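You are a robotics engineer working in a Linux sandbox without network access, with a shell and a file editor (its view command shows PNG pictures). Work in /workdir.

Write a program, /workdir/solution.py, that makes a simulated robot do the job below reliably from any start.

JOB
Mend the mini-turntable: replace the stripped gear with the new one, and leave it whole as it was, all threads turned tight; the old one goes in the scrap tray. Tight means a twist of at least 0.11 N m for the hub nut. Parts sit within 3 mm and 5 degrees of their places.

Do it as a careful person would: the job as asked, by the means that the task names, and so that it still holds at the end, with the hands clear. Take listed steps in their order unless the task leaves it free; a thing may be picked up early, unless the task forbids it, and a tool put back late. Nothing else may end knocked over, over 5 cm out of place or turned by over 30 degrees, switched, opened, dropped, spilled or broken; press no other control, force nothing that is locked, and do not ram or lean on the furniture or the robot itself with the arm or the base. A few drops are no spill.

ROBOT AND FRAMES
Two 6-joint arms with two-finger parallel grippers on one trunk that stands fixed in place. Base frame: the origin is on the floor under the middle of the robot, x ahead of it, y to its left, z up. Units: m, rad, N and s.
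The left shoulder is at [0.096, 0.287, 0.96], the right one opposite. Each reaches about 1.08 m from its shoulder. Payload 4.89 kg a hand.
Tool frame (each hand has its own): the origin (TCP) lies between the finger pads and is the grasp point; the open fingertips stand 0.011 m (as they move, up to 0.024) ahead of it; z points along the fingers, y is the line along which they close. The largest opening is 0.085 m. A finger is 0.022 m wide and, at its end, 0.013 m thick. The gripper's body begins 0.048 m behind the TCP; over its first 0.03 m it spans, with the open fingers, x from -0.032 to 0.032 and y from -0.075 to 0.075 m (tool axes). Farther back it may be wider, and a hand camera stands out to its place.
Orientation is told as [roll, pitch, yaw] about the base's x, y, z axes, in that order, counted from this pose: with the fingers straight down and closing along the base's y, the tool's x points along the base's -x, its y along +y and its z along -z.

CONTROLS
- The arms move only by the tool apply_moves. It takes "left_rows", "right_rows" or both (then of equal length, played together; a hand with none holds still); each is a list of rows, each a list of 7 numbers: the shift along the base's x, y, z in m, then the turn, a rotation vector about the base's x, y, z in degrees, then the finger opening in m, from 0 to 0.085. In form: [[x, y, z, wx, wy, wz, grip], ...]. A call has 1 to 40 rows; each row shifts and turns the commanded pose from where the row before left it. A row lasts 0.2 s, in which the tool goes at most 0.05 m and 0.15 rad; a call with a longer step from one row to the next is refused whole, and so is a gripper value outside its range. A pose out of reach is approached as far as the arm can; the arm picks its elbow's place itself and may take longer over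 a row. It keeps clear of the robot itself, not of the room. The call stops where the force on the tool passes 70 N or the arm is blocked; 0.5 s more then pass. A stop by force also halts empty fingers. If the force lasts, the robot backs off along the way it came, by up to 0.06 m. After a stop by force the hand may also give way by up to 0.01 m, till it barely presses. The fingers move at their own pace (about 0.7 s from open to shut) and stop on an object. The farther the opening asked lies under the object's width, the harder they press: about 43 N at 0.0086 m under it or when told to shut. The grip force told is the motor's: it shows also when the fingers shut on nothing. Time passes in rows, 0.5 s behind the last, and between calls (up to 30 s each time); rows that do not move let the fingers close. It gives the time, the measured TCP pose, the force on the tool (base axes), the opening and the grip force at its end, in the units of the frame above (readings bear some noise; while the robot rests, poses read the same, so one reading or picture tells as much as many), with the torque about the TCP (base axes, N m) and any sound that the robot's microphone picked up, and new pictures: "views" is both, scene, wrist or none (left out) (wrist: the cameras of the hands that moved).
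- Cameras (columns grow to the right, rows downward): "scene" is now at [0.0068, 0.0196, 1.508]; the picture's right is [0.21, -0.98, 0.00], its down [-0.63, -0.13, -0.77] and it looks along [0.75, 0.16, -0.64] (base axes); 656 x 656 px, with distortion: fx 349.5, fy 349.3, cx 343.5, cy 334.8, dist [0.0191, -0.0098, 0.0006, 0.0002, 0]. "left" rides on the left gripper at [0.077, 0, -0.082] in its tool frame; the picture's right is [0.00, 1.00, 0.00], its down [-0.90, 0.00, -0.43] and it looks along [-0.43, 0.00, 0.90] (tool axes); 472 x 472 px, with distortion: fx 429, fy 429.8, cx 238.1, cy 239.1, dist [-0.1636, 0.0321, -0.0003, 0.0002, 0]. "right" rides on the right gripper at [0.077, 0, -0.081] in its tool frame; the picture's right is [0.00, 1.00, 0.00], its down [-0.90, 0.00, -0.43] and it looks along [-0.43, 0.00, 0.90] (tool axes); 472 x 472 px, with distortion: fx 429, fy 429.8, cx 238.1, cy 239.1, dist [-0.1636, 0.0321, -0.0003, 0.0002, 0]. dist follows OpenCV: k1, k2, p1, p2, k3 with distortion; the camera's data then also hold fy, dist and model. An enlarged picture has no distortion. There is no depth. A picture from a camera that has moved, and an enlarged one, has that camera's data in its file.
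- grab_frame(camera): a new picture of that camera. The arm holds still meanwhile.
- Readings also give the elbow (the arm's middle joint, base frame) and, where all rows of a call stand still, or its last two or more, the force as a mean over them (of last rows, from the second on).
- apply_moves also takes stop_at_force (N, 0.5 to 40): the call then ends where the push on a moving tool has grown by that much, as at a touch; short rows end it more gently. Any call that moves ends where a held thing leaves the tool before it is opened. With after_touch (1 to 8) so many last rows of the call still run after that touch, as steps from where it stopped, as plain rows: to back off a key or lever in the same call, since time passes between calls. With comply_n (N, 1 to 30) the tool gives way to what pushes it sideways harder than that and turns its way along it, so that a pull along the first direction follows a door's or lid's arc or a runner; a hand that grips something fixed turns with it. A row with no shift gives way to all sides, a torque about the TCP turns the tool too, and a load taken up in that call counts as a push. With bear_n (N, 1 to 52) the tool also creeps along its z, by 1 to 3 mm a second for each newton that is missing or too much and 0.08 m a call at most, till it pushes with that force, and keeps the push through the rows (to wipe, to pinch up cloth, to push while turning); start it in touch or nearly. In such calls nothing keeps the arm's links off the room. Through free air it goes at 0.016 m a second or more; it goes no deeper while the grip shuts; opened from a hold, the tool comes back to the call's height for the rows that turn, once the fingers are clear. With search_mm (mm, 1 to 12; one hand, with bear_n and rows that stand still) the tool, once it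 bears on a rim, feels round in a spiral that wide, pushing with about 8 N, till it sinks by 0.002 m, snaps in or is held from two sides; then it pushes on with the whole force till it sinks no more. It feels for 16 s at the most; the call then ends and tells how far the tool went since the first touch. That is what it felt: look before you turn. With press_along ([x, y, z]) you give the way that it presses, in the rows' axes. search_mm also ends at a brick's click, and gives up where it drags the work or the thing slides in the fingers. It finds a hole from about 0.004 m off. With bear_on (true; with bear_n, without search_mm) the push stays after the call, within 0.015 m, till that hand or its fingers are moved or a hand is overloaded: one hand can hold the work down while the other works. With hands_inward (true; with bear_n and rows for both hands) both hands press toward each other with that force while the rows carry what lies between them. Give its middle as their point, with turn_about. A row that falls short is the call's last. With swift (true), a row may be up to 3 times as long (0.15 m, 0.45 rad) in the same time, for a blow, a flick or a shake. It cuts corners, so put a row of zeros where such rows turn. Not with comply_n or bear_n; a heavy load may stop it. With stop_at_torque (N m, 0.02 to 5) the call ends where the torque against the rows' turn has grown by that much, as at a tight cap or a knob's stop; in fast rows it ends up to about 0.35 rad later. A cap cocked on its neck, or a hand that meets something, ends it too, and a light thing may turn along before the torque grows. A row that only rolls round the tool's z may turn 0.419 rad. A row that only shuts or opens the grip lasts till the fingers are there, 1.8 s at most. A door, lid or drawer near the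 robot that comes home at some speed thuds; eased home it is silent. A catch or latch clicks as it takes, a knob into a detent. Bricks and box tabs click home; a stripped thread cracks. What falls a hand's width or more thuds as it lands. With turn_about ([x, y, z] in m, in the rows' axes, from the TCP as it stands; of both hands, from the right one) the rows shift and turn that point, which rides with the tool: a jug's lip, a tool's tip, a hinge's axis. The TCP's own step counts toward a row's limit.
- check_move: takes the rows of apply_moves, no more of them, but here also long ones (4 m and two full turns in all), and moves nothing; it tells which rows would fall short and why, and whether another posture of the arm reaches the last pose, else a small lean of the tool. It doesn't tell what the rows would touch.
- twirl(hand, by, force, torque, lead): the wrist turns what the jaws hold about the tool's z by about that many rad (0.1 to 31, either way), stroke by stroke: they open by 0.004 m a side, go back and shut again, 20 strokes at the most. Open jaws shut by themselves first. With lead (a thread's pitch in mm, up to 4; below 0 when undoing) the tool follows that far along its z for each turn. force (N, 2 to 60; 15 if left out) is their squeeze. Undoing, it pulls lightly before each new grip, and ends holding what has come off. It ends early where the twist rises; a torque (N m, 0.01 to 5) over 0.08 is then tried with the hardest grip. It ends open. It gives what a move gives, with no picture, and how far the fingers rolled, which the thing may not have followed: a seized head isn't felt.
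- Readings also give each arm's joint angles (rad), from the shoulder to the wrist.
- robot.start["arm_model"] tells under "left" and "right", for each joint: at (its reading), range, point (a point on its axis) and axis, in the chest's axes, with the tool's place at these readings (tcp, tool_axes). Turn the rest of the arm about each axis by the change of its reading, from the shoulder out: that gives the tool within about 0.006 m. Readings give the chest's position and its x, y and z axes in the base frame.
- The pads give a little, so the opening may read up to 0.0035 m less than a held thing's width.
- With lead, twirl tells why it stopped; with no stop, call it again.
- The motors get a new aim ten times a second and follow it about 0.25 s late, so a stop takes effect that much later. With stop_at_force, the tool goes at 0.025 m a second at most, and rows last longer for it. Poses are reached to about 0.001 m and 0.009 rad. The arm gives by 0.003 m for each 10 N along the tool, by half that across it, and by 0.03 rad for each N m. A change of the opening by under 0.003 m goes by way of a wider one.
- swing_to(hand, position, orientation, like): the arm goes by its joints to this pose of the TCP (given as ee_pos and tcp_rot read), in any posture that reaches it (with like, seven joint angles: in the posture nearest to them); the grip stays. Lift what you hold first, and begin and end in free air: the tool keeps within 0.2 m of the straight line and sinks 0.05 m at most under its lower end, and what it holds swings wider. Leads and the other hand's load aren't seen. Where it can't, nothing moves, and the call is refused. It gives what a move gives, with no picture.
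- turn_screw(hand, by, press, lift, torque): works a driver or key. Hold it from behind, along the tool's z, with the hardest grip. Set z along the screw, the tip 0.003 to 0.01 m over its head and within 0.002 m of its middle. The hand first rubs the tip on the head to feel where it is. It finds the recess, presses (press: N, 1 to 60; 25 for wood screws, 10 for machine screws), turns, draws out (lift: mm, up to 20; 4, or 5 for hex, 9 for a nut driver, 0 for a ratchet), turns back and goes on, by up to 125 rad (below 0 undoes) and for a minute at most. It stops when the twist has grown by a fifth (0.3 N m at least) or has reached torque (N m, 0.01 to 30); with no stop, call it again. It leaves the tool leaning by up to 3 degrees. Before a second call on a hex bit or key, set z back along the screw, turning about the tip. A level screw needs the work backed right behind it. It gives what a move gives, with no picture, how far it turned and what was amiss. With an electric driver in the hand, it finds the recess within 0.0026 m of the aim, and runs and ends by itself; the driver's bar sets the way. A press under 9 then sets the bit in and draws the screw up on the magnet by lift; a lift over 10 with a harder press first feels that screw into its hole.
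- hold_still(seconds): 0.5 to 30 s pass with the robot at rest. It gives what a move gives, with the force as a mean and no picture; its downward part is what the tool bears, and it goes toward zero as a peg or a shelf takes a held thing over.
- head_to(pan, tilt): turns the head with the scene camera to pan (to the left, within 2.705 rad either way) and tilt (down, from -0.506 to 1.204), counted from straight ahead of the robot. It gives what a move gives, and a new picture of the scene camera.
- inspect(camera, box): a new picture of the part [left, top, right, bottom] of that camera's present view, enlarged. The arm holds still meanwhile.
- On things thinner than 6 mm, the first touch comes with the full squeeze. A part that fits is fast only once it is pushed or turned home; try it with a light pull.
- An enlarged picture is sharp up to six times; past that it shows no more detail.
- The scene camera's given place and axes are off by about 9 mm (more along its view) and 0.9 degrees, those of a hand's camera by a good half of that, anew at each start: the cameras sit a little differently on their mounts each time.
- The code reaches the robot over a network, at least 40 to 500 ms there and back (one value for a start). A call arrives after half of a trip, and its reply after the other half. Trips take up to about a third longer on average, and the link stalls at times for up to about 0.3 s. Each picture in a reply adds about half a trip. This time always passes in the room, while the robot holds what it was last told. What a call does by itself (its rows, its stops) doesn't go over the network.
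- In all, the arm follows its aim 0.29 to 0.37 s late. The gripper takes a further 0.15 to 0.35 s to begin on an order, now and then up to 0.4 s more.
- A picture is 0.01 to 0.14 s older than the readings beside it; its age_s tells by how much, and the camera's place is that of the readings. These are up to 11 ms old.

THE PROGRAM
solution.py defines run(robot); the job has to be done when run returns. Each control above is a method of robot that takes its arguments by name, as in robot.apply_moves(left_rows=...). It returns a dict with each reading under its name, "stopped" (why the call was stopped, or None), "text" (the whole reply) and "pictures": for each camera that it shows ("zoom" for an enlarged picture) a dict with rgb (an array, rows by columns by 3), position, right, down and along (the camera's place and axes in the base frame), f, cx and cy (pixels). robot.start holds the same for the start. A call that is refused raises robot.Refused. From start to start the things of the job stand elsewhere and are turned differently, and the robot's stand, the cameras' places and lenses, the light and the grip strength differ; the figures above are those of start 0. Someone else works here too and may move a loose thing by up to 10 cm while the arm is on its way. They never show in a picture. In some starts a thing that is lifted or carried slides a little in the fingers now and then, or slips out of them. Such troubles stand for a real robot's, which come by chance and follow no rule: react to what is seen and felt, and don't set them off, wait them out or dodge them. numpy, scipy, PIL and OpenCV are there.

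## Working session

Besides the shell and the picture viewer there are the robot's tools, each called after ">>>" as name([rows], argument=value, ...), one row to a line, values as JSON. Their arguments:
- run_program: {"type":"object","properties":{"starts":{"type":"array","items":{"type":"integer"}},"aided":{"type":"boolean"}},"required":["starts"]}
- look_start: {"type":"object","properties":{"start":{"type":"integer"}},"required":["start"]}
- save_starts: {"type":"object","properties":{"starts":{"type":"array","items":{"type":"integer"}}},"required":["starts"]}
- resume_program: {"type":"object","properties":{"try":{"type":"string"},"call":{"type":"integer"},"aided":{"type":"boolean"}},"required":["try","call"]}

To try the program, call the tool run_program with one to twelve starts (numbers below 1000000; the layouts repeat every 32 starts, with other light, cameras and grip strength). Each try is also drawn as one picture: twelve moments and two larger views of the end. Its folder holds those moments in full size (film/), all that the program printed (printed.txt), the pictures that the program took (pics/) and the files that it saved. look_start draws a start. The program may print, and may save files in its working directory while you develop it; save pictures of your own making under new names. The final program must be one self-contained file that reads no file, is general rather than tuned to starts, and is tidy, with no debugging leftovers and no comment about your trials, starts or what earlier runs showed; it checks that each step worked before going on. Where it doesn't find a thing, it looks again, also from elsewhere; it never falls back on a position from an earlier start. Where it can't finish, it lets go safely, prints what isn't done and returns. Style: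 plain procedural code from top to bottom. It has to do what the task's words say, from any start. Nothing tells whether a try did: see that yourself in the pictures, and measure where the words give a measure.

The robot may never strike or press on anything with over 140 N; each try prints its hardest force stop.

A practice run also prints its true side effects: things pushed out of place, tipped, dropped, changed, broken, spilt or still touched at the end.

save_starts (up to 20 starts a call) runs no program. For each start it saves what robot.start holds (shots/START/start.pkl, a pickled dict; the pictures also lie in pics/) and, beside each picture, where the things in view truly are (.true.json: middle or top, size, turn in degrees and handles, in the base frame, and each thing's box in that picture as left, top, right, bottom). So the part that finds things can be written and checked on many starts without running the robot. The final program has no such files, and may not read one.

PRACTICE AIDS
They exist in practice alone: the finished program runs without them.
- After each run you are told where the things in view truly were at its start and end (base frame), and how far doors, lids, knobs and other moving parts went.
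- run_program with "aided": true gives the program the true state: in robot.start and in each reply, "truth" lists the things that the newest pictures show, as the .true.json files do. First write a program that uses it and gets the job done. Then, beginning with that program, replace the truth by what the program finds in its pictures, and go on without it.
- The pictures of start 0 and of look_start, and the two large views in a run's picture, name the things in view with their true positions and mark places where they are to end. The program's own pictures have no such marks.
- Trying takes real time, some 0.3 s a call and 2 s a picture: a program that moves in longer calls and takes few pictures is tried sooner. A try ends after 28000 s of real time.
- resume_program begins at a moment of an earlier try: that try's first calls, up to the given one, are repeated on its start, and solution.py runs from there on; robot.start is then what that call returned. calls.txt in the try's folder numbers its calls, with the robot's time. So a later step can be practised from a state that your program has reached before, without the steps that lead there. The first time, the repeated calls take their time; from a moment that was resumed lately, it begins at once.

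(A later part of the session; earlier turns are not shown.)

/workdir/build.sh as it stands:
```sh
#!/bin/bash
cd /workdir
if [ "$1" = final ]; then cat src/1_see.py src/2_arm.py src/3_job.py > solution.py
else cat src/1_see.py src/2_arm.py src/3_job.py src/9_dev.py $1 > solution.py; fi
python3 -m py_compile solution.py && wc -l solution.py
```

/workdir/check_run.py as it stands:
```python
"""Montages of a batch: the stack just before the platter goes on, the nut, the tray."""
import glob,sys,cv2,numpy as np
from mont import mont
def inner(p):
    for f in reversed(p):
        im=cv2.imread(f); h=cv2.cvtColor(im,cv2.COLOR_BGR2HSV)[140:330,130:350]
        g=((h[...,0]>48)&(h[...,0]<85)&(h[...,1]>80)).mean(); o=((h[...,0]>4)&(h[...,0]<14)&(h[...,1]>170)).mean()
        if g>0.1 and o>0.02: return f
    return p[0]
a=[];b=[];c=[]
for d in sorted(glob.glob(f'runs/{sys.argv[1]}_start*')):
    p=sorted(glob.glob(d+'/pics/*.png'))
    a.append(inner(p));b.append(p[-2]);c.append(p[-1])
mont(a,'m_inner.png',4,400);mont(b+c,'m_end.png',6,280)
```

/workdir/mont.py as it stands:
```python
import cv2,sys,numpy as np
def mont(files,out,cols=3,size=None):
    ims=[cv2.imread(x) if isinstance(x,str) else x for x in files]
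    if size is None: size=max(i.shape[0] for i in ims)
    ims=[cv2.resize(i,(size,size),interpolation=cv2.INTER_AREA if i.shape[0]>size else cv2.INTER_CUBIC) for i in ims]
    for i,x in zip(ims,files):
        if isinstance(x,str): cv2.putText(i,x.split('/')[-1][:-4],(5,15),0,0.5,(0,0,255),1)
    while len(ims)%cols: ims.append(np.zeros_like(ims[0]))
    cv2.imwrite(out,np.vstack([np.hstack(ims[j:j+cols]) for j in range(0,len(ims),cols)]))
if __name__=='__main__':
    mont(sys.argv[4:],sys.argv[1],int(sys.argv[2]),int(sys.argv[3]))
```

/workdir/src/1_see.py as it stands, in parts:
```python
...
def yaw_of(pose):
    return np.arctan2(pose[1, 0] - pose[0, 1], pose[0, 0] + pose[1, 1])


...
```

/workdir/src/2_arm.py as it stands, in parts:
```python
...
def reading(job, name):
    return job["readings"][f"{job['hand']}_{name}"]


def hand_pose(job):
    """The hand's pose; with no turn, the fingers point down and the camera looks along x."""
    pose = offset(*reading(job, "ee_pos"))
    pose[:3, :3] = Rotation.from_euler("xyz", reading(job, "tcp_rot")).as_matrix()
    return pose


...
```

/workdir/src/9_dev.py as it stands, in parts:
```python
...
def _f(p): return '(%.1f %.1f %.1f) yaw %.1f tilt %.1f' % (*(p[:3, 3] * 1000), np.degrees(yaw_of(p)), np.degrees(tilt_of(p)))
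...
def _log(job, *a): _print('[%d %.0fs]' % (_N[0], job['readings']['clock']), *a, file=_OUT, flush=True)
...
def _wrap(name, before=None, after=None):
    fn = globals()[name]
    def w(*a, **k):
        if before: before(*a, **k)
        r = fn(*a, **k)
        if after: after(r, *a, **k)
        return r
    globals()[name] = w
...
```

View /workdir/m_inner.png

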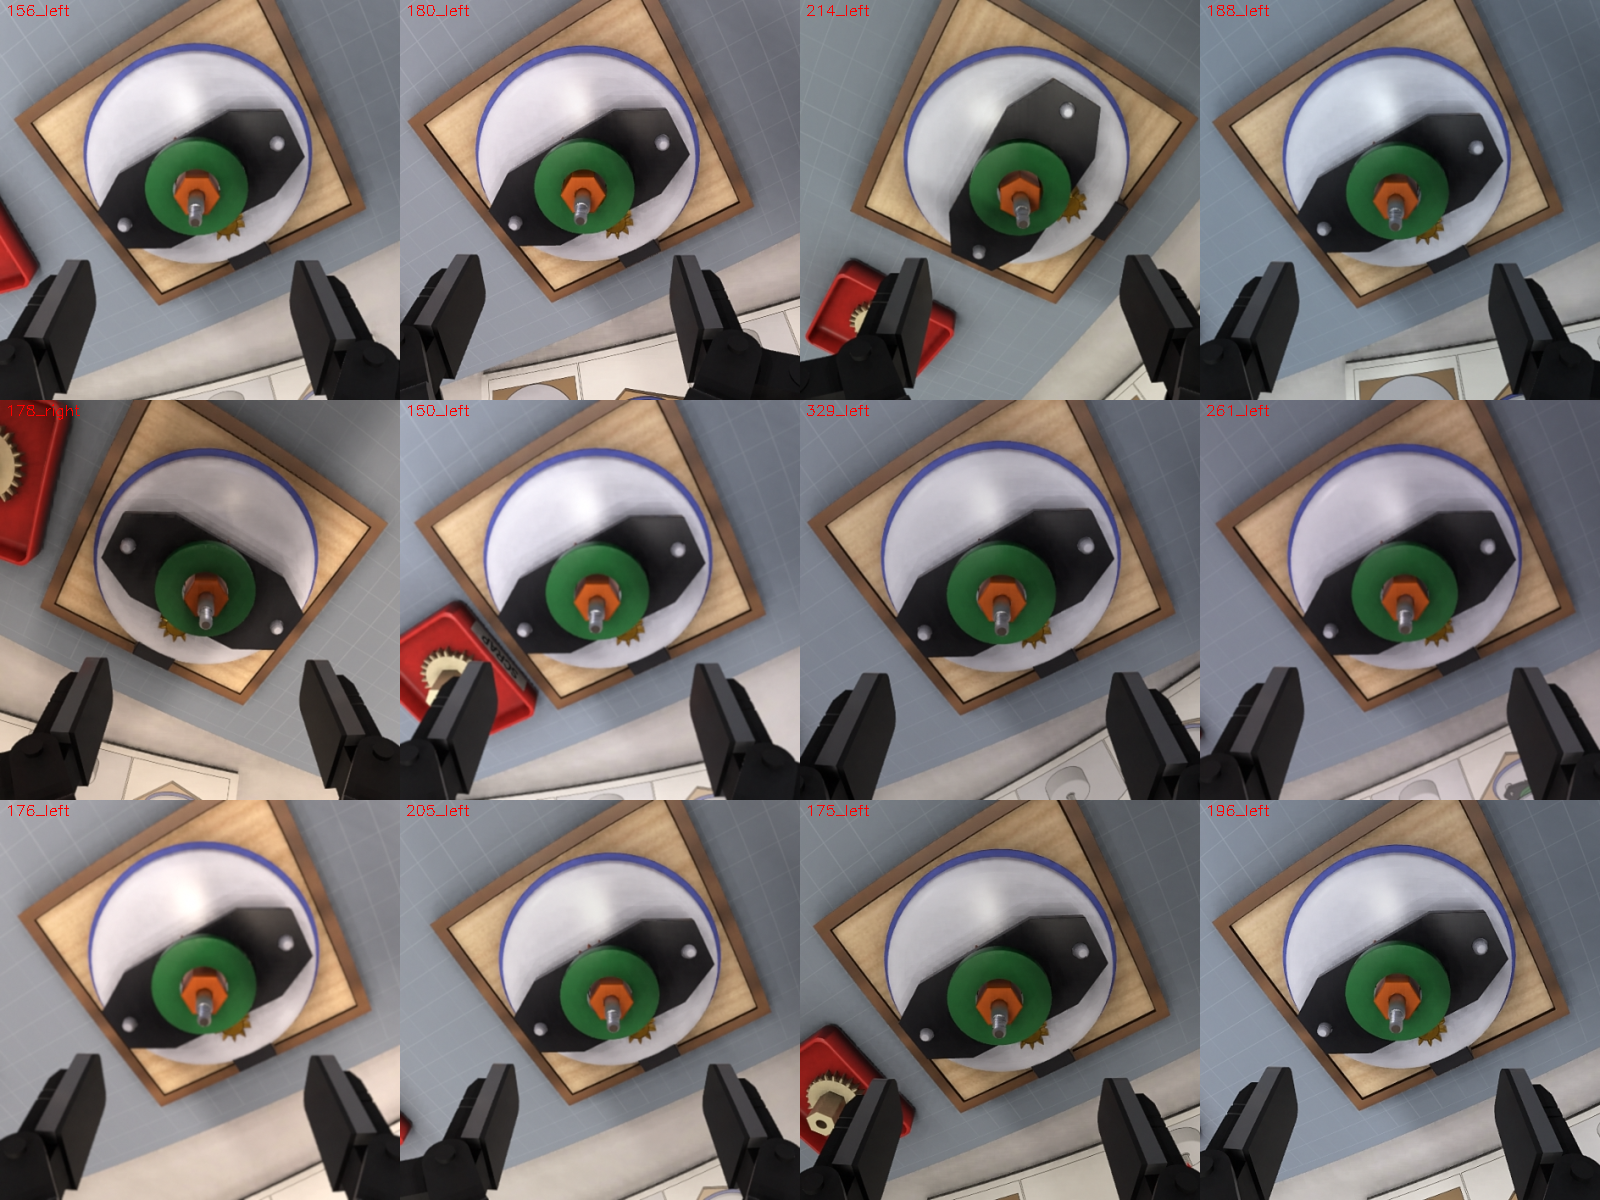

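View /workdir/m_end.png

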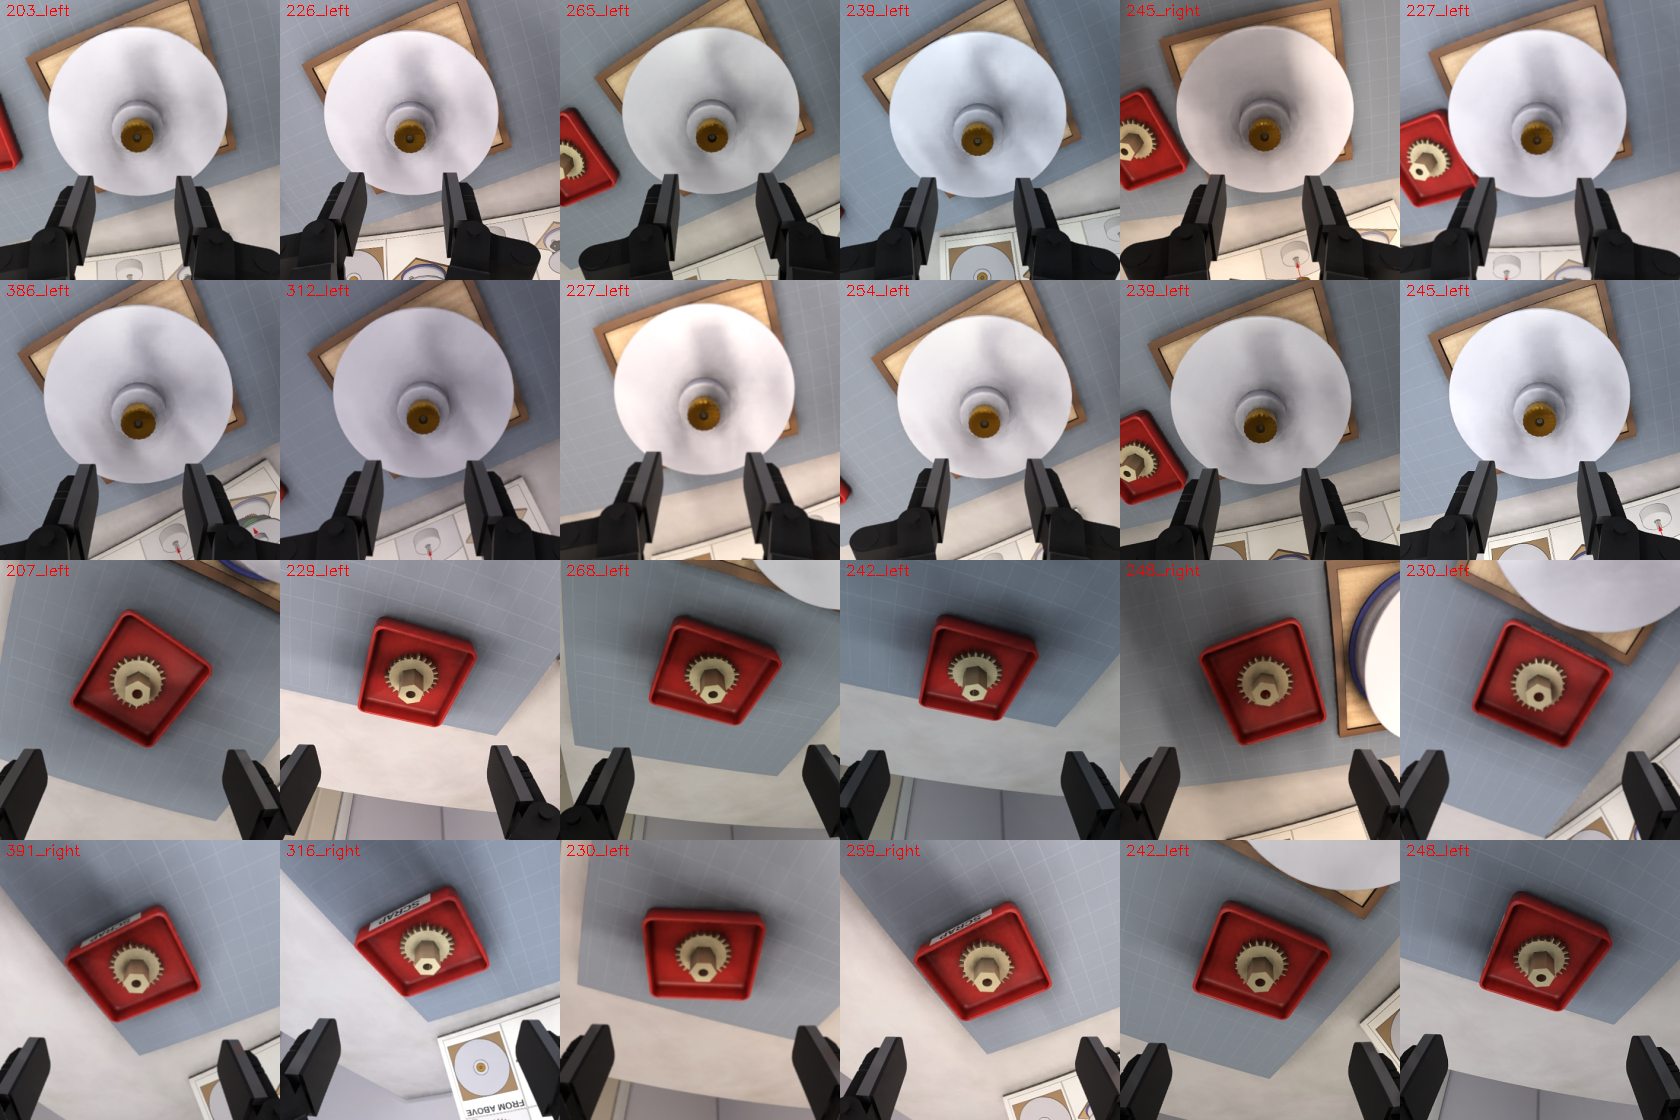

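View /workdir/m_1043.png

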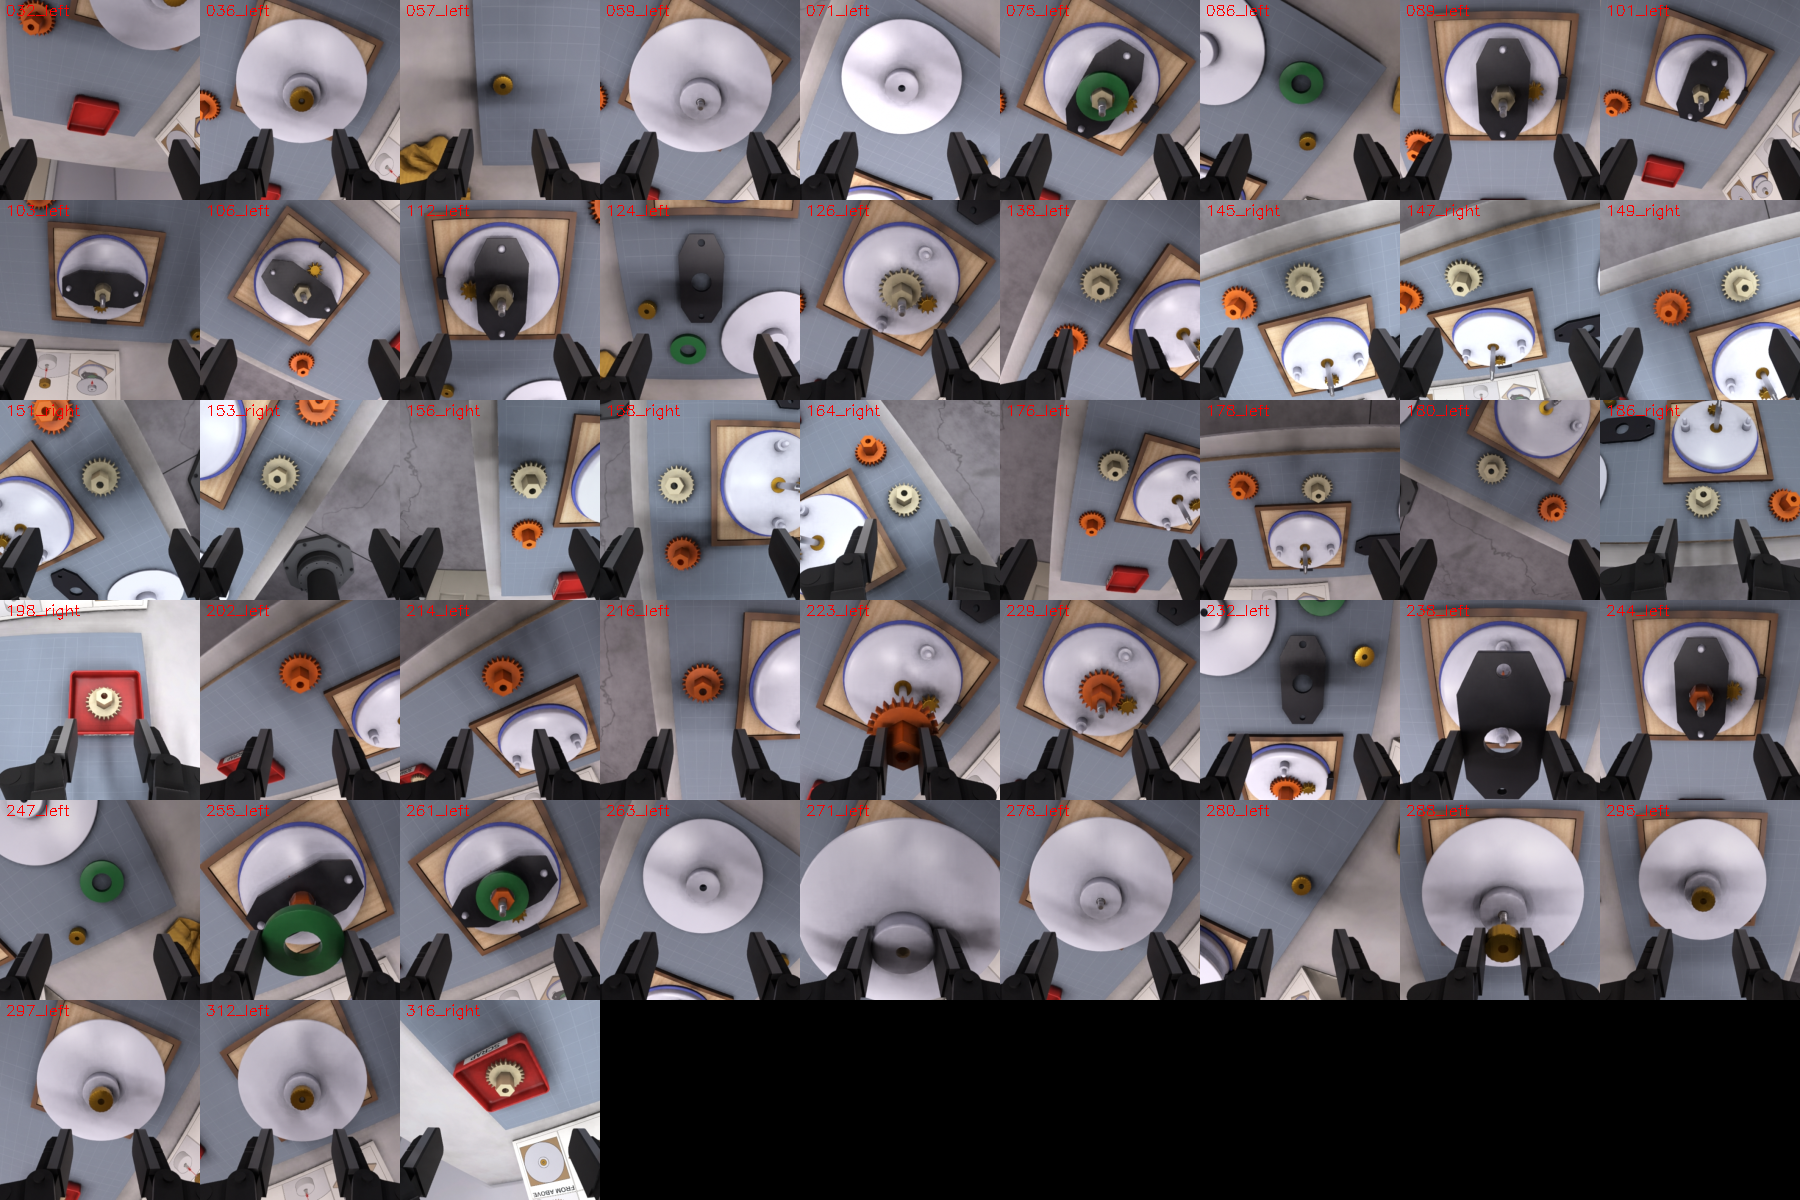

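>>> run_program(starts=[1048,1049,1050,1051,1052,1053,1054,1055,5011,5016,5019,5010], aided=false)

```text
start 1048: the program ran to its end; ended at 963 s after 261 calls; force stops 0; side effects: none; picture: runs/028_start1048/film.png
truly, at the start (base frame, m): gear middle [0.846, -0.162, 0.781], turned -50.0 degrees; mini-turntable platter middle [0.796, 0.053, 0.826], turned -45.0 degrees; hub nut middle [0.796, 0.053, 0.844], turned -45.0 degrees; scrap tray top [0.99, -0.142, 0.769], turned -45.0 degrees; mini-turntable base middle [0.796, 0.053, 0.807], turned -45.0 degrees
truly, at the end (base frame, m): mini-turntable platter middle [0.795, 0.053, 0.826], turned -46.0 degrees; hub nut middle [0.795, 0.053, 0.844], turned 160.0 degrees; stripped gear middle [0.991, -0.143, 0.785], turned 75.0 degrees; scrap tray top [0.99, -0.142, 0.769], turned -45.0 degrees; yellow painting t-shirt middle [0.664, 0.547, 0.784]
bridge: it slipped out of the fingers; trying again
bridge: the fingers did not get hold of it; trying again
Done: the new gear is in, the hub nut is tight and the stripped gear lies in the scrap tray.

start 1049: the program ran to its end; ended at 809 s after 205 calls; force stops 0; side effects: none; picture: runs/028_start1049/film.png
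truly, at the start (base frame, m): gear middle [0.865, -0.085, 0.781], turned 59.0 degrees; mini-turntable platter middle [0.831, 0.159, 0.826], turned -45.0 degrees; hub nut middle [0.831, 0.159, 0.844], turned -45.0 degrees; scrap tray top [0.956, 0.024, 0.769], turned -62.0 degrees
truly, at the end (base frame, m): mini-turntable platter middle [0.831, 0.159, 0.826], turned -45.0 degrees; hub nut middle [0.83, 0.159, 0.844], turned 140.0 degrees; stripped gear middle [0.955, 0.024, 0.785], turned -152.0 degrees; scrap tray top [0.956, 0.024, 0.769], turned -62.0 degrees
Done: the new gear is in, the hub nut is tight and the stripped gear lies in the scrap tray.

start 1050: the program ran to its end; ended at 731 s after 194 calls; force stops 0; side effects: none; picture: runs/028_start1050/film.png
truly, at the start (base frame, m): gear middle [0.733, 0.047, 0.781], turned 48.0 degrees; mini-turntable platter middle [0.796, 0.194, 0.826], turned -45.0 degrees; hub nut middle [0.796, 0.194, 0.844], turned -45.0 degrees; scrap tray top [0.906, 0.087, 0.769], turned 125.0 degrees; yellow painting t-shirt middle [0.664, 0.689, 0.784]
truly, at the end (base frame, m): mini-turntable platter middle [0.795, 0.195, 0.826], turned -46.0 degrees; hub nut middle [0.795, 0.194, 0.844], turned -112.0 degrees; stripped gear middle [0.907, 0.086, 0.785], turned 65.0 degrees; scrap tray top [0.906, 0.087, 0.769], turned 125.0 degrees
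Done: the new gear is in, the hub nut is tight and the stripped gear lies in the scrap tray.

start 1051: the program ran to its end; ended at 842 s after 235 calls; force stops 0; side effects: none; picture: runs/028_start1051/film.png
truly, at the start (base frame, m): gear middle [0.848, -0.207, 0.781], turned 59.0 degrees; mini-turntable platter middle [0.796, 0.053, 0.826], turned -45.0 degrees; hub nut middle [0.796, 0.053, 0.844], turned -45.0 degrees; scrap tray top [0.921, -0.083, 0.769], turned 3.0 degrees; mini-turntable base middle [0.796, 0.053, 0.807], turned -45.0 degrees; repair board middle [0.781, 0.039, 0.756], turned -45.0 degrees; scrap tray middle [0.921, -0.083, 0.776], turned 3.0 degrees; yellow painting t-shirt middle [0.664, 0.547, 0.784]
truly, at the end (base frame, m): mini-turntable platter middle [0.796, 0.053, 0.826], turned -46.0 degrees; hub nut middle [0.795, 0.053, 0.844], turned 159.0 degrees; stripped gear middle [0.923, -0.085, 0.785], turned 34.0 degrees; scrap tray top [0.921, -0.083, 0.769], turned 3.0 degrees; yellow painting t-shirt middle [0.664, 0.547, 0.784]
Done: the new gear is in, the hub nut is tight and the stripped gear lies in the scrap tray.

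start 1052: the program ran to its end; ended at 765 s after 206 calls; force stops 0; side effects: none; picture: runs/028_start1052/film.png
truly, at the start (base frame, m): gear middle [0.854, -0.051, 0.781], turned -140.0 degrees; mini-turntable platter middle [0.796, 0.194, 0.826], turned -45.0 degrees; hub nut middle [0.796, 0.194, 0.844], turned -45.0 degrees; scrap tray top [0.99, 0.0, 0.769], turned -45.0 degrees; mini-turntable base middle [0.796, 0.194, 0.807], turned -45.0 degrees; repair board middle [0.781, 0.18, 0.756], turned -45.0 degrees
truly, at the end (base frame, m): mini-turntable platter middle [0.795, 0.194, 0.826], turned -46.0 degrees; hub nut middle [0.795, 0.194, 0.844], turned -114.0 degrees; stripped gear middle [0.989, 0.002, 0.785], turned 165.0 degrees; scrap tray top [0.99, 0.0, 0.769], turned -45.0 degrees
Done: the new gear is in, the hub nut is tight and the stripped gear lies in the scrap tray.

start 1053: the program ran to its end; ended at 831 s after 205 calls; force stops 0; side effects: none; picture: runs/028_start1053/film.png
truly, at the start (base frame, m): gear middle [0.82, -0.011, 0.781], turned 149.0 degrees; mini-turntable platter middle [0.796, 0.194, 0.826], turned -45.0 degrees; hub nut middle [0.796, 0.194, 0.844], turned -45.0 degrees; scrap tray top [0.905, 0.083, 0.769], turned -116.0 degrees; mini-turntable base middle [0.796, 0.194, 0.807], turned -45.0 degrees; repair board middle [0.781, 0.18, 0.756], turned -45.0 degrees
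truly, at the end (base frame, m): mini-turntable platter middle [0.795, 0.194, 0.826], turned -45.0 degrees; hub nut middle [0.795, 0.194, 0.844], turned -111.0 degrees; stripped gear middle [0.907, 0.085, 0.785], turned 64.0 degrees; scrap tray top [0.905, 0.083, 0.769], turned -116.0 degrees
Done: the new gear is in, the hub nut is tight and the stripped gear lies in the scrap tray.

start 1054: the program ran to its end; ended at 843 s after 214 calls; force stops 0; side effects: none; picture: runs/028_start1054/film.png
truly, at the start (base frame, m): gear middle [0.785, -0.019, 0.781], turned 23.0 degrees; mini-turntable platter middle [0.76, 0.159, 0.826], turned -45.0 degrees; hub nut middle [0.76, 0.159, 0.844], turned -45.0 degrees; scrap tray top [0.876, -0.084, 0.769], turned 73.0 degrees; yellow painting t-shirt middle [0.629, 0.653, 0.784]; mini-turntable base middle [0.76, 0.159, 0.807], turned -45.0 degrees; repair board middle [0.746, 0.145, 0.756], turned -45.0 degrees; scrap tray middle [0.876, -0.084, 0.776], turned 73.0 degrees
truly, at the end (base frame, m): mini-turntable platter middle [0.76, 0.159, 0.826], turned -46.0 degrees; hub nut middle [0.76, 0.159, 0.844], turned 140.0 degrees; stripped gear middle [0.876, -0.083, 0.785], turned 103.0 degrees; scrap tray top [0.876, -0.084, 0.769], turned 73.0 degrees
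platter: the platter is not where it was expected; trying again
Done: the new gear is in, the hub nut is tight and the stripped gear lies in the scrap tray.

start 1055: the program ran to its end; ended at 842 s after 223 calls; force stops 0; side effects: none; picture: runs/028_start1055/film.png
truly, at the start (base frame, m): gear middle [0.812, -0.068, 0.781], turned 82.0 degrees; mini-turntable platter middle [0.76, 0.088, 0.826], turned -45.0 degrees; hub nut middle [0.76, 0.088, 0.844], turned -45.0 degrees; scrap tray top [0.955, -0.106, 0.769], turned -45.0 degrees; repair board middle [0.746, 0.074, 0.756], turned -45.0 degrees; mini-turntable base middle [0.76, 0.088, 0.807], turned -45.0 degrees; yellow painting t-shirt middle [0.629, 0.583, 0.784]
truly, at the end (base frame, m): mini-turntable platter middle [0.76, 0.088, 0.826], turned -39.0 degrees; hub nut middle [0.76, 0.088, 0.844], turned 159.0 degrees; stripped gear middle [0.955, -0.107, 0.785], turned 45.0 degrees; scrap tray top [0.955, -0.106, 0.769], turned -45.0 degrees; yellow painting t-shirt middle [0.629, 0.583, 0.784]
Done: the new gear is in, the hub nut is tight and the stripped gear lies in the scrap tray.

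start 5011: the program ran to its end; ended at 830 s after 230 calls; force stops 0; side effects: none; picture: runs/028_start5011/film.png
truly, at the start (base frame, m): gear middle [0.846, -0.103, 0.781], turned -135.0 degrees; mini-turntable platter middle [0.866, 0.053, 0.826], turned -45.0 degrees; hub nut middle [0.866, 0.053, 0.844], turned -45.0 degrees; scrap tray top [1.061, -0.142, 0.769], turned -45.0 degrees; yellow painting t-shirt middle [0.735, 0.547, 0.784]; mini-turntable base middle [0.866, 0.053, 0.807], turned -45.0 degrees
truly, at the end (base frame, m): mini-turntable platter middle [0.866, 0.052, 0.826], turned -46.0 degrees; hub nut middle [0.866, 0.053, 0.844], turned -107.0 degrees; stripped gear middle [1.061, -0.142, 0.785], turned 15.0 degrees; scrap tray top [1.061, -0.142, 0.769], turned -45.0 degrees
Done: the new gear is in, the hub nut is tight and the stripped gear lies in the scrap tray.

start 5016: the program ran to its end; ended at 887 s after 274 calls; force stops 0; side effects: none; picture: runs/028_start5016/film.png
truly, at the start (base frame, m): gear middle [0.846, -0.162, 0.781], turned -50.0 degrees; mini-turntable platter middle [0.796, 0.053, 0.826], turned -45.0 degrees; hub nut middle [0.796, 0.053, 0.844], turned -45.0 degrees; scrap tray top [0.99, -0.142, 0.769], turned -45.0 degrees
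truly, at the end (base frame, m): mini-turntable platter middle [0.796, 0.053, 0.826], turned -39.0 degrees; hub nut middle [0.796, 0.053, 0.844], turned -105.0 degrees; stripped gear middle [0.992, -0.143, 0.785], turned 75.0 degrees; scrap tray top [0.99, -0.142, 0.769], turned -45.0 degrees; yellow painting t-shirt middle [0.664, 0.547, 0.784]
platter: it has slid in the fingers; trying again
Done: the new gear is in, the hub nut is tight and the stripped gear lies in the scrap tray.

start 5019: the program ran to its end; ended at 807 s after 222 calls; force stops 0; side effects: none; picture: runs/028_start5019/film.png
truly, at the start (base frame, m): gear middle [0.848, -0.207, 0.781], turned 59.0 degrees; mini-turntable platter middle [0.796, 0.053, 0.826], turned -45.0 degrees; hub nut middle [0.796, 0.053, 0.844], turned -45.0 degrees; scrap tray top [0.921, -0.083, 0.769], turned 3.0 degrees; yellow painting t-shirt middle [0.664, 0.547, 0.784]; mini-turntable base middle [0.796, 0.053, 0.807], turned -45.0 degrees
truly, at the end (base frame, m): mini-turntable platter middle [0.796, 0.052, 0.826], turned -46.0 degrees; hub nut middle [0.795, 0.052, 0.844], turned 161.0 degrees; stripped gear middle [0.922, -0.082, 0.785], turned 153.0 degrees; scrap tray top [0.921, -0.083, 0.769], turned 3.0 degrees; yellow painting t-shirt middle [0.664, 0.547, 0.784]
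Done: the new gear is in, the hub nut is tight and the stripped gear lies in the scrap tray.

start 5010: the program ran to its end; ended at 871 s after 244 calls; force stops 0; side effects: none; picture: runs/028_start5010/film.png
truly, at the start (base frame, m): gear middle [0.856, -0.072, 0.781], turned -173.0 degrees; mini-turntable platter middle [0.796, 0.053, 0.826], turned -45.0 degrees; hub nut middle [0.796, 0.053, 0.844], turned -45.0 degrees; scrap tray top [0.99, -0.142, 0.769], turned -45.0 degrees; mini-turntable base middle [0.796, 0.053, 0.807], turned -45.0 degrees; repair board middle [0.781, 0.039, 0.756], turned -45.0 degrees
truly, at the end (base frame, m): mini-turntable platter middle [0.795, 0.052, 0.826], turned -44.0 degrees; hub nut middle [0.795, 0.053, 0.844], turned -104.0 degrees; stripped gear middle [0.992, -0.141, 0.785], turned 75.0 degrees; scrap tray top [0.99, -0.142, 0.769], turned -45.0 degrees; yellow painting t-shirt middle [0.664, 0.547, 0.784]
platter: the platter is not where it was expected; trying again
Done: the new gear is in, the hub nut is tight and the stripped gear lies in the scrap tray.
```

```bash
cd /workdir; sed -n 72,100p runs/027_start1043/calls.txt; cat src/9_dev.py | head -60
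```

```text
72 345.2 s apply_moves
73 345.4 s grab_frame
74 347.5 s apply_moves
75 349.8 s apply_moves
76 351.1 s apply_moves
77 353.6 s apply_moves
78 355.7 s apply_moves
79 357.0 s apply_moves
80 358.3 s apply_moves
81 359.8 s apply_moves
82 361.7 s apply_moves
83 363.7 s apply_moves
84 363.9 s grab_frame
85 367.5 s apply_moves
86 367.7 s grab_frame
87 373.3 s apply_moves
88 373.6 s grab_frame
89 389.8 s apply_moves
90 397.3 s apply_moves
91 399.6 s apply_moves
92 400.9 s apply_moves
93 401.2 s grab_frame
94 403.2 s apply_moves
95 405.5 s apply_moves
96 406.8 s apply_moves
97 409.1 s apply_moves
98 412.8 s apply_moves
99 418.0 s apply_moves
100 420.9 s apply_moves


# ======== development logging ========
import pickle, time, traceback
_N = [0]; _TRUTH = {}
_NAMES = {"nut": "hub nut", "platter": "mini-turntable platter", "ring": "slip ring", "bridge": "gear bridge",
          "old gear": "stripped gear", "new gear": "gear", "tray": "scrap tray", "base": "mini-turntable base"}
def _f(p): return '(%.1f %.1f %.1f) yaw %.1f tilt %.1f' % (*(p[:3, 3] * 1000), np.degrees(yaw_of(p)), np.degrees(tilt_of(p)))
def _t(name):
    t = _TRUTH.get(_NAMES.get(name))
    return '' if not t else ' TRUE %s foot %s yaw %s tilt %s' % ((t.get('centre') or t.get('top'))[:2], t.get('foot_top_z', [0])[0], t.get('yaw'), t.get('tilt'))
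_print = print; _OUT = open('log.txt', 'w')
def print(*a, file=None):
    if file is None: _print(*a)
    _print(*a, file=_OUT, flush=True)
def _log(job, *a): _print('[%d %.0fs]' % (_N[0], job['readings']['clock']), *a, file=_OUT, flush=True)
_command = command
def command(job, control, **k):
    r = _command(job, control, **k); _N[0] += 1
    for t in r.get('truth') or []: _TRUTH[t['name']] = t
    sounds = [l for l in r['text'].split('\n') if 'sound' in l or 'heard' in l]
    if r.get('stopped') or sounds or control == 'twirl':
        _log(job, '   ', control, _f(hand_pose(job)), 'w %.1f' % (1000 * reading(job, 'grip_width')), r.get('fingers rolled', ''), 'TOUCH' if 'as much as was asked' in str(r.get('stopped')) else 'SPIRAL ' + str(r.get('stopped'))[30:75] if 'search_mm' in k else r.get('stopped'), sounds or '', reading(job, 'wrist_force'), 'aim', _f(job['aim'])[:21])
    if control == 'grab_frame':
        np.save('cam_%03d.npy' % _N[0], np.array([hand_pose(job), job['cameras'][job['hand']], np.eye(4) * reading(job, 'grip_width')]))
        cv2.imwrite('cam_%03d.png' % _N[0], r['pictures'][job['hand']]['rgb'][:, :, ::-1])
        pickle.dump(({k: v for k, v in r['pictures'][job['hand']].items() if k != 'rgb'}, r.get('truth'), {k: v for k, v in job.items() if k != 'robot' and k != 'readings'}), open('cam_%03d.pkl' % _N[0], 'wb'))
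    return r
def _wrap(name, before=None, after=None):
    fn = globals()[name]
    def w(*a, **k):
        if before: before(*a, **k)
        r = fn(*a, **k)
        if after: after(r, *a, **k)
        return r
    globals()[name] = w
_Q = []
def _save(job, tag):
    pickle.dump({k: v for k, v in job.items() if k not in ('robot', 'readings')}, open('state_%03d_%s.pkl' % (_N[0], tag.replace(' ', '_')), 'wb'))
_wrap('quality', after=lambda r, *a: _Q.append(round(float(r), 2)))
def _q():
    q = _Q[-5:]; _Q.clear(); return 'q%s' % q
_wrap('find_board', after=lambda r, job: _log(job, 'board', _f(r), _q()))
_wrap('calibrate', after=lambda r, job, *a: _log(job, 'calibrated', job['hand'], _f(r), np.round(job['cameras'][job['hand']][:3, 3] * 1000, 1), _q(), _t('nut')))
_wrap('search', after=lambda r, job, names, near: [_log(job, 'search', n, _f(job['things'][n]), _q(), _t(n)) for n in names])
_wrap('confirm', after=lambda r, job, n, v: _log(job, '  confirm', n, 'True', _f(job['things'][n]), _q(), _t(n)))
_wrap('check_hold', before=lambda job, v: _log(job, '  hold was', _f(job['hold'])), after=lambda r, job, v: _log(job, '  hold', r, _f(job['hold']), _q(), '=>', _f(hand_pose(job) @ job['hold']), _t(job['held'])))
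_wrap('check_axis', after=lambda r, job, v: _log(job, '  axis', _f(job['things']['base']), _q(), _t('base')))
_wrap('search_lost', before=lambda job, n: (_log(job, 'FALLEN', n, _f(job['lost at'])), _save(job, 'fallen_' + n)), after=lambda r, job, n: _log(job, 'found', n, _f(job['things'][n]), _t(n)))
_wrap('match_fallen', after=lambda r, views, shape, places, tilts: print('   any way', _f(r[0]), round(r[1], 2), _q() and '', file=_OUT))
_wrap('shut_on', after=lambda r, job, n, g: _log(job, '  shut', job['hand'], _f(hand_pose(job)), 'w %.1f' % (1000 * reading(job, 'grip_width')), reading(job, 'finger_force')))
_wrap('release', before=lambda job: _log(job, '  release', _f(hand_pose(job) @ job['hold']), reading(job, 'wrist_force')))
_wrap('carry', before=lambda job, n, d: (_log(job, 'CARRY', n, d), _save(job, n + '_' + d)))
_wrap('undo_nut', before=lambda job: (_log(job, 'UNDO'), _save(job, 'undo')))
_wrap('screw_on', before=lambda job: (_log(job, 'TIGHTEN'), _save(job, 'tighten')))
_run = run
def run(robot):
    t = time.time()
    try: _run(robot)
    except Exception: print(traceback.format_exc())
```

```bash
cd /workdir && cp solution.py solution_v028.py && python3 check_run.py 028; python3 - <<'E'
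import glob
from mont import mont
for s in (1055,5016):
    p=sorted(glob.glob(f'runs/028_start{s}/pics/*.png'))
    mont(p[12:],f'm_{s}.png',9,200)
E
tail -50 runs/028_start1055/calls.txt | tr '\n' ';'; sed -n 60,80p src/9_dev.py; cat lg.sh
```

```text
174 579.6 s apply_moves;175 581.0 s apply_moves;176 582.9 s apply_moves;177 585.4 s apply_moves;178 591.0 s apply_moves;179 591.4 s grab_frame;180 594.6 s apply_moves;181 599.0 s apply_moves;182 603.6 s apply_moves;183 605.6 s apply_moves;184 607.0 s apply_moves;185 608.6 s apply_moves;186 608.9 s grab_frame;187 611.9 s apply_moves;188 613.3 s apply_moves;189 613.5 s grab_frame;190 615.6 s apply_moves;191 618.0 s apply_moves;192 619.5 s apply_moves;193 621.4 s apply_moves;194 623.7 s apply_moves;195 629.9 s apply_moves;196 630.2 s grab_frame;197 632.7 s apply_moves;198 635.1 s apply_moves;199 637.0 s apply_moves;200 638.4 s apply_moves;201 639.9 s apply_moves;202 640.2 s grab_frame;203 646.3 s apply_moves;204 647.8 s apply_moves;205 648.1 s grab_frame;206 650.1 s apply_moves;207 652.8 s apply_moves;208 654.1 s apply_moves;209 709.5 s twirl;210 713.2 s apply_moves;211 768.1 s twirl;212 771.5 s apply_moves;213 822.4 s twirl;214 824.5 s apply_moves;215 826.0 s apply_moves;216 826.3 s grab_frame;217 829.0 s apply_moves;218 831.8 s apply_moves;219 832.1 s grab_frame;220 834.2 s apply_moves;221 839.0 s apply_moves;222 840.4 s apply_moves;223 841.8 s apply_moves;    except Exception: print(traceback.format_exc())
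    print('real %.0f s, cpu %.0f s, calls %d' % (time.time() - t, time.process_time(), _N[0]))
#!/bin/bash
sed -e 's/stopped in row \([0-9]*\) ([a-z]* hand): the held thing left the tool; the commanded pose is now the measured one/SLIP row \1/' -e 's/apply_moves/mv/' -e 's/tilt 0.0 //g' -e 's/ y[a]*$//' -e 's/  */ /g' "$@" | cut -c1-170
```

View /workdir/m_inner.png

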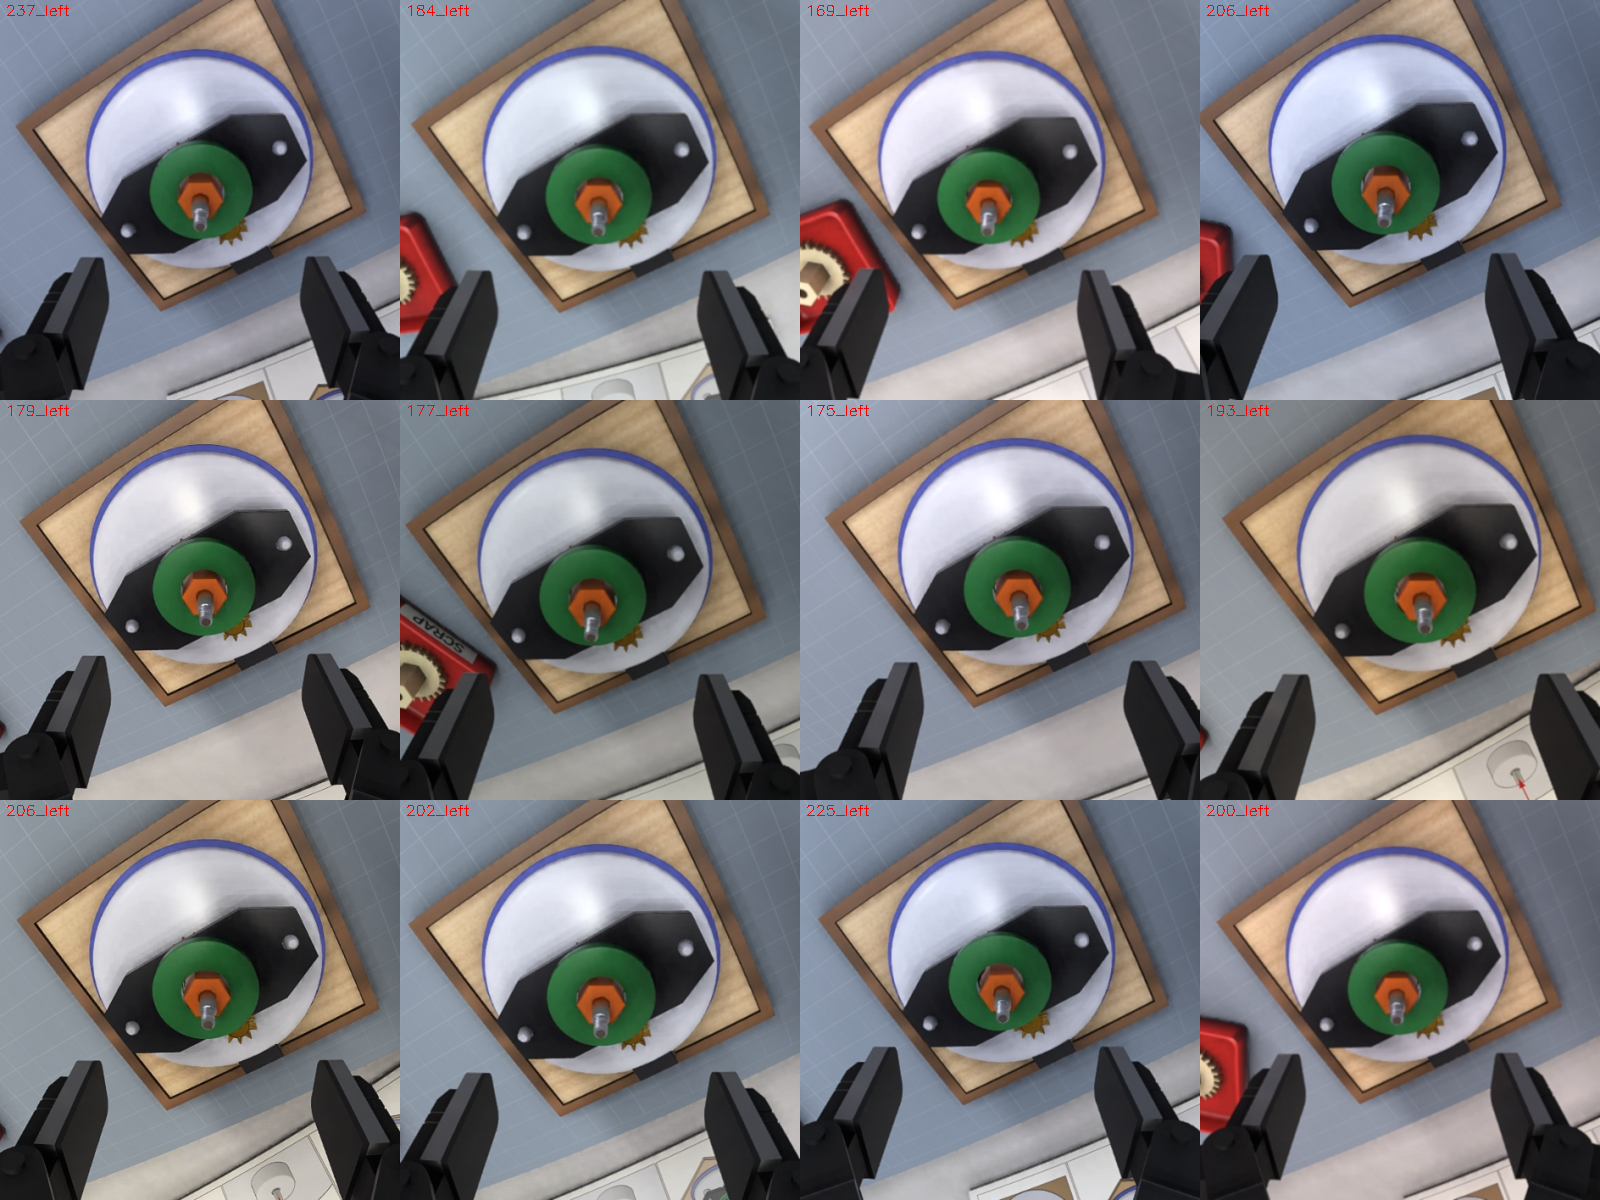

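View /workdir/m_1055.png

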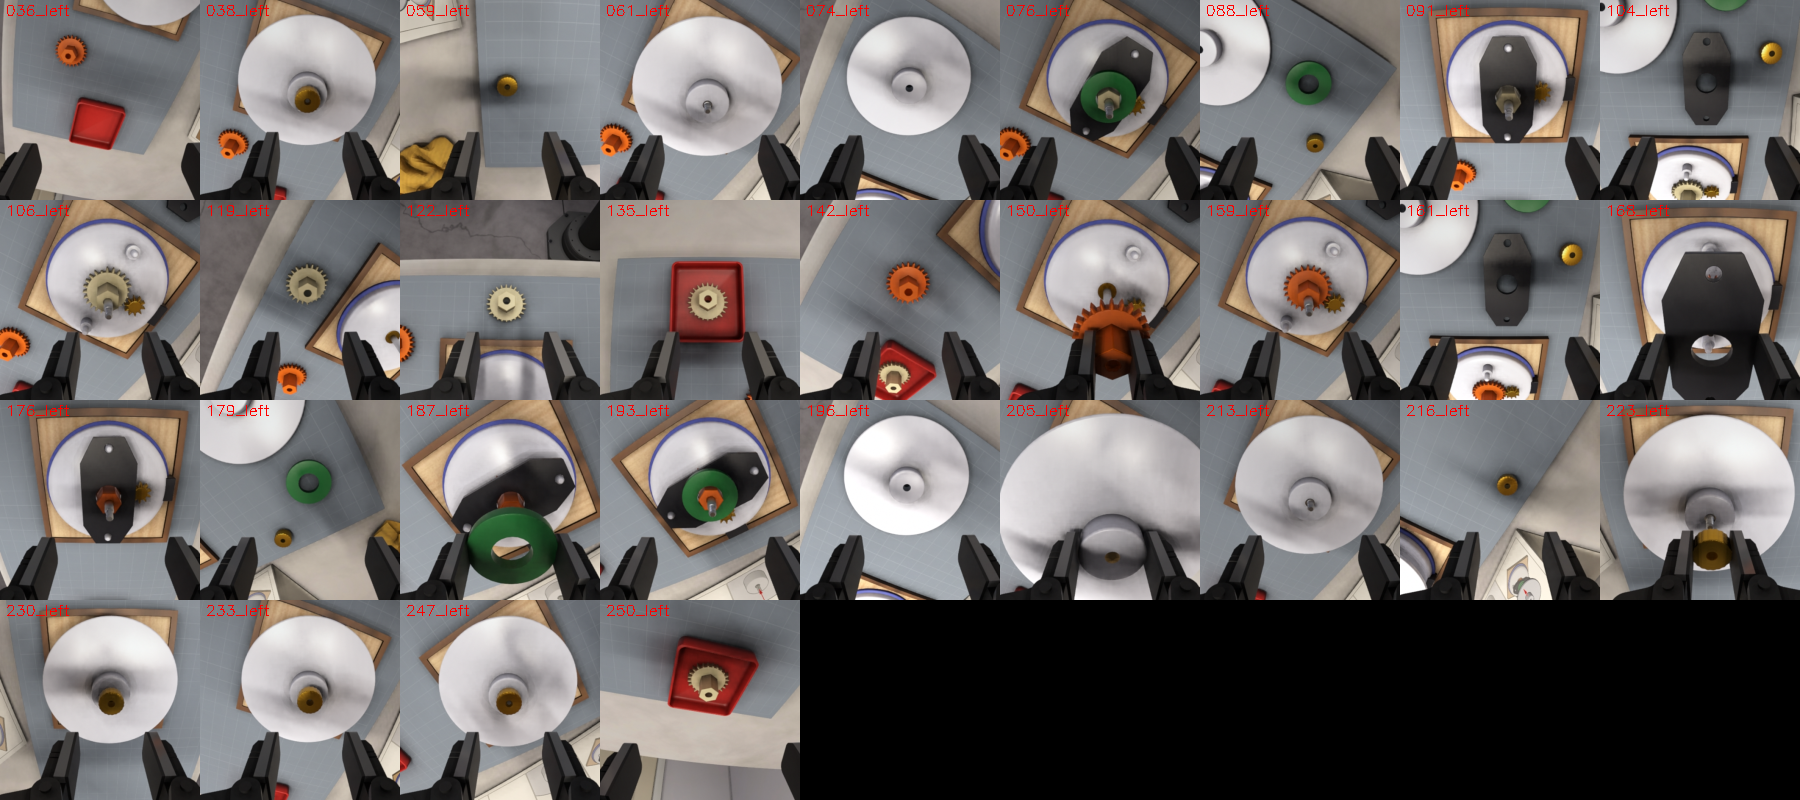

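```bash
cd /workdir && cat > x_yaw.py <<'E'


_command2 = command
def command(job, control, **k):
    r = _command2(job, control, **k)
    if job.get('held') == 'platter' or 'twirl' == control or (job['hand'] and abs(job['grip'] or 0) < 0.001):
        _log(job, '      .', control, {a: b for a, b in k.items() if 'rows' not in a}, _f(hand_pose(job)), 'w %.1f' % (1000 * reading(job, 'grip_width')), reading(job, 'finger_force'), reading(job, 'torque'))
    return r
_wrap('seat_part', before=lambda job, seat: _log(job, '  SEAT', job['held'], _f(seat), {n: round(np.degrees(yaw_of(p)), 1) for n, p in job['homes'].items()}))
E
./build.sh x_yaw.py
```

```text
1655 solution.py
```

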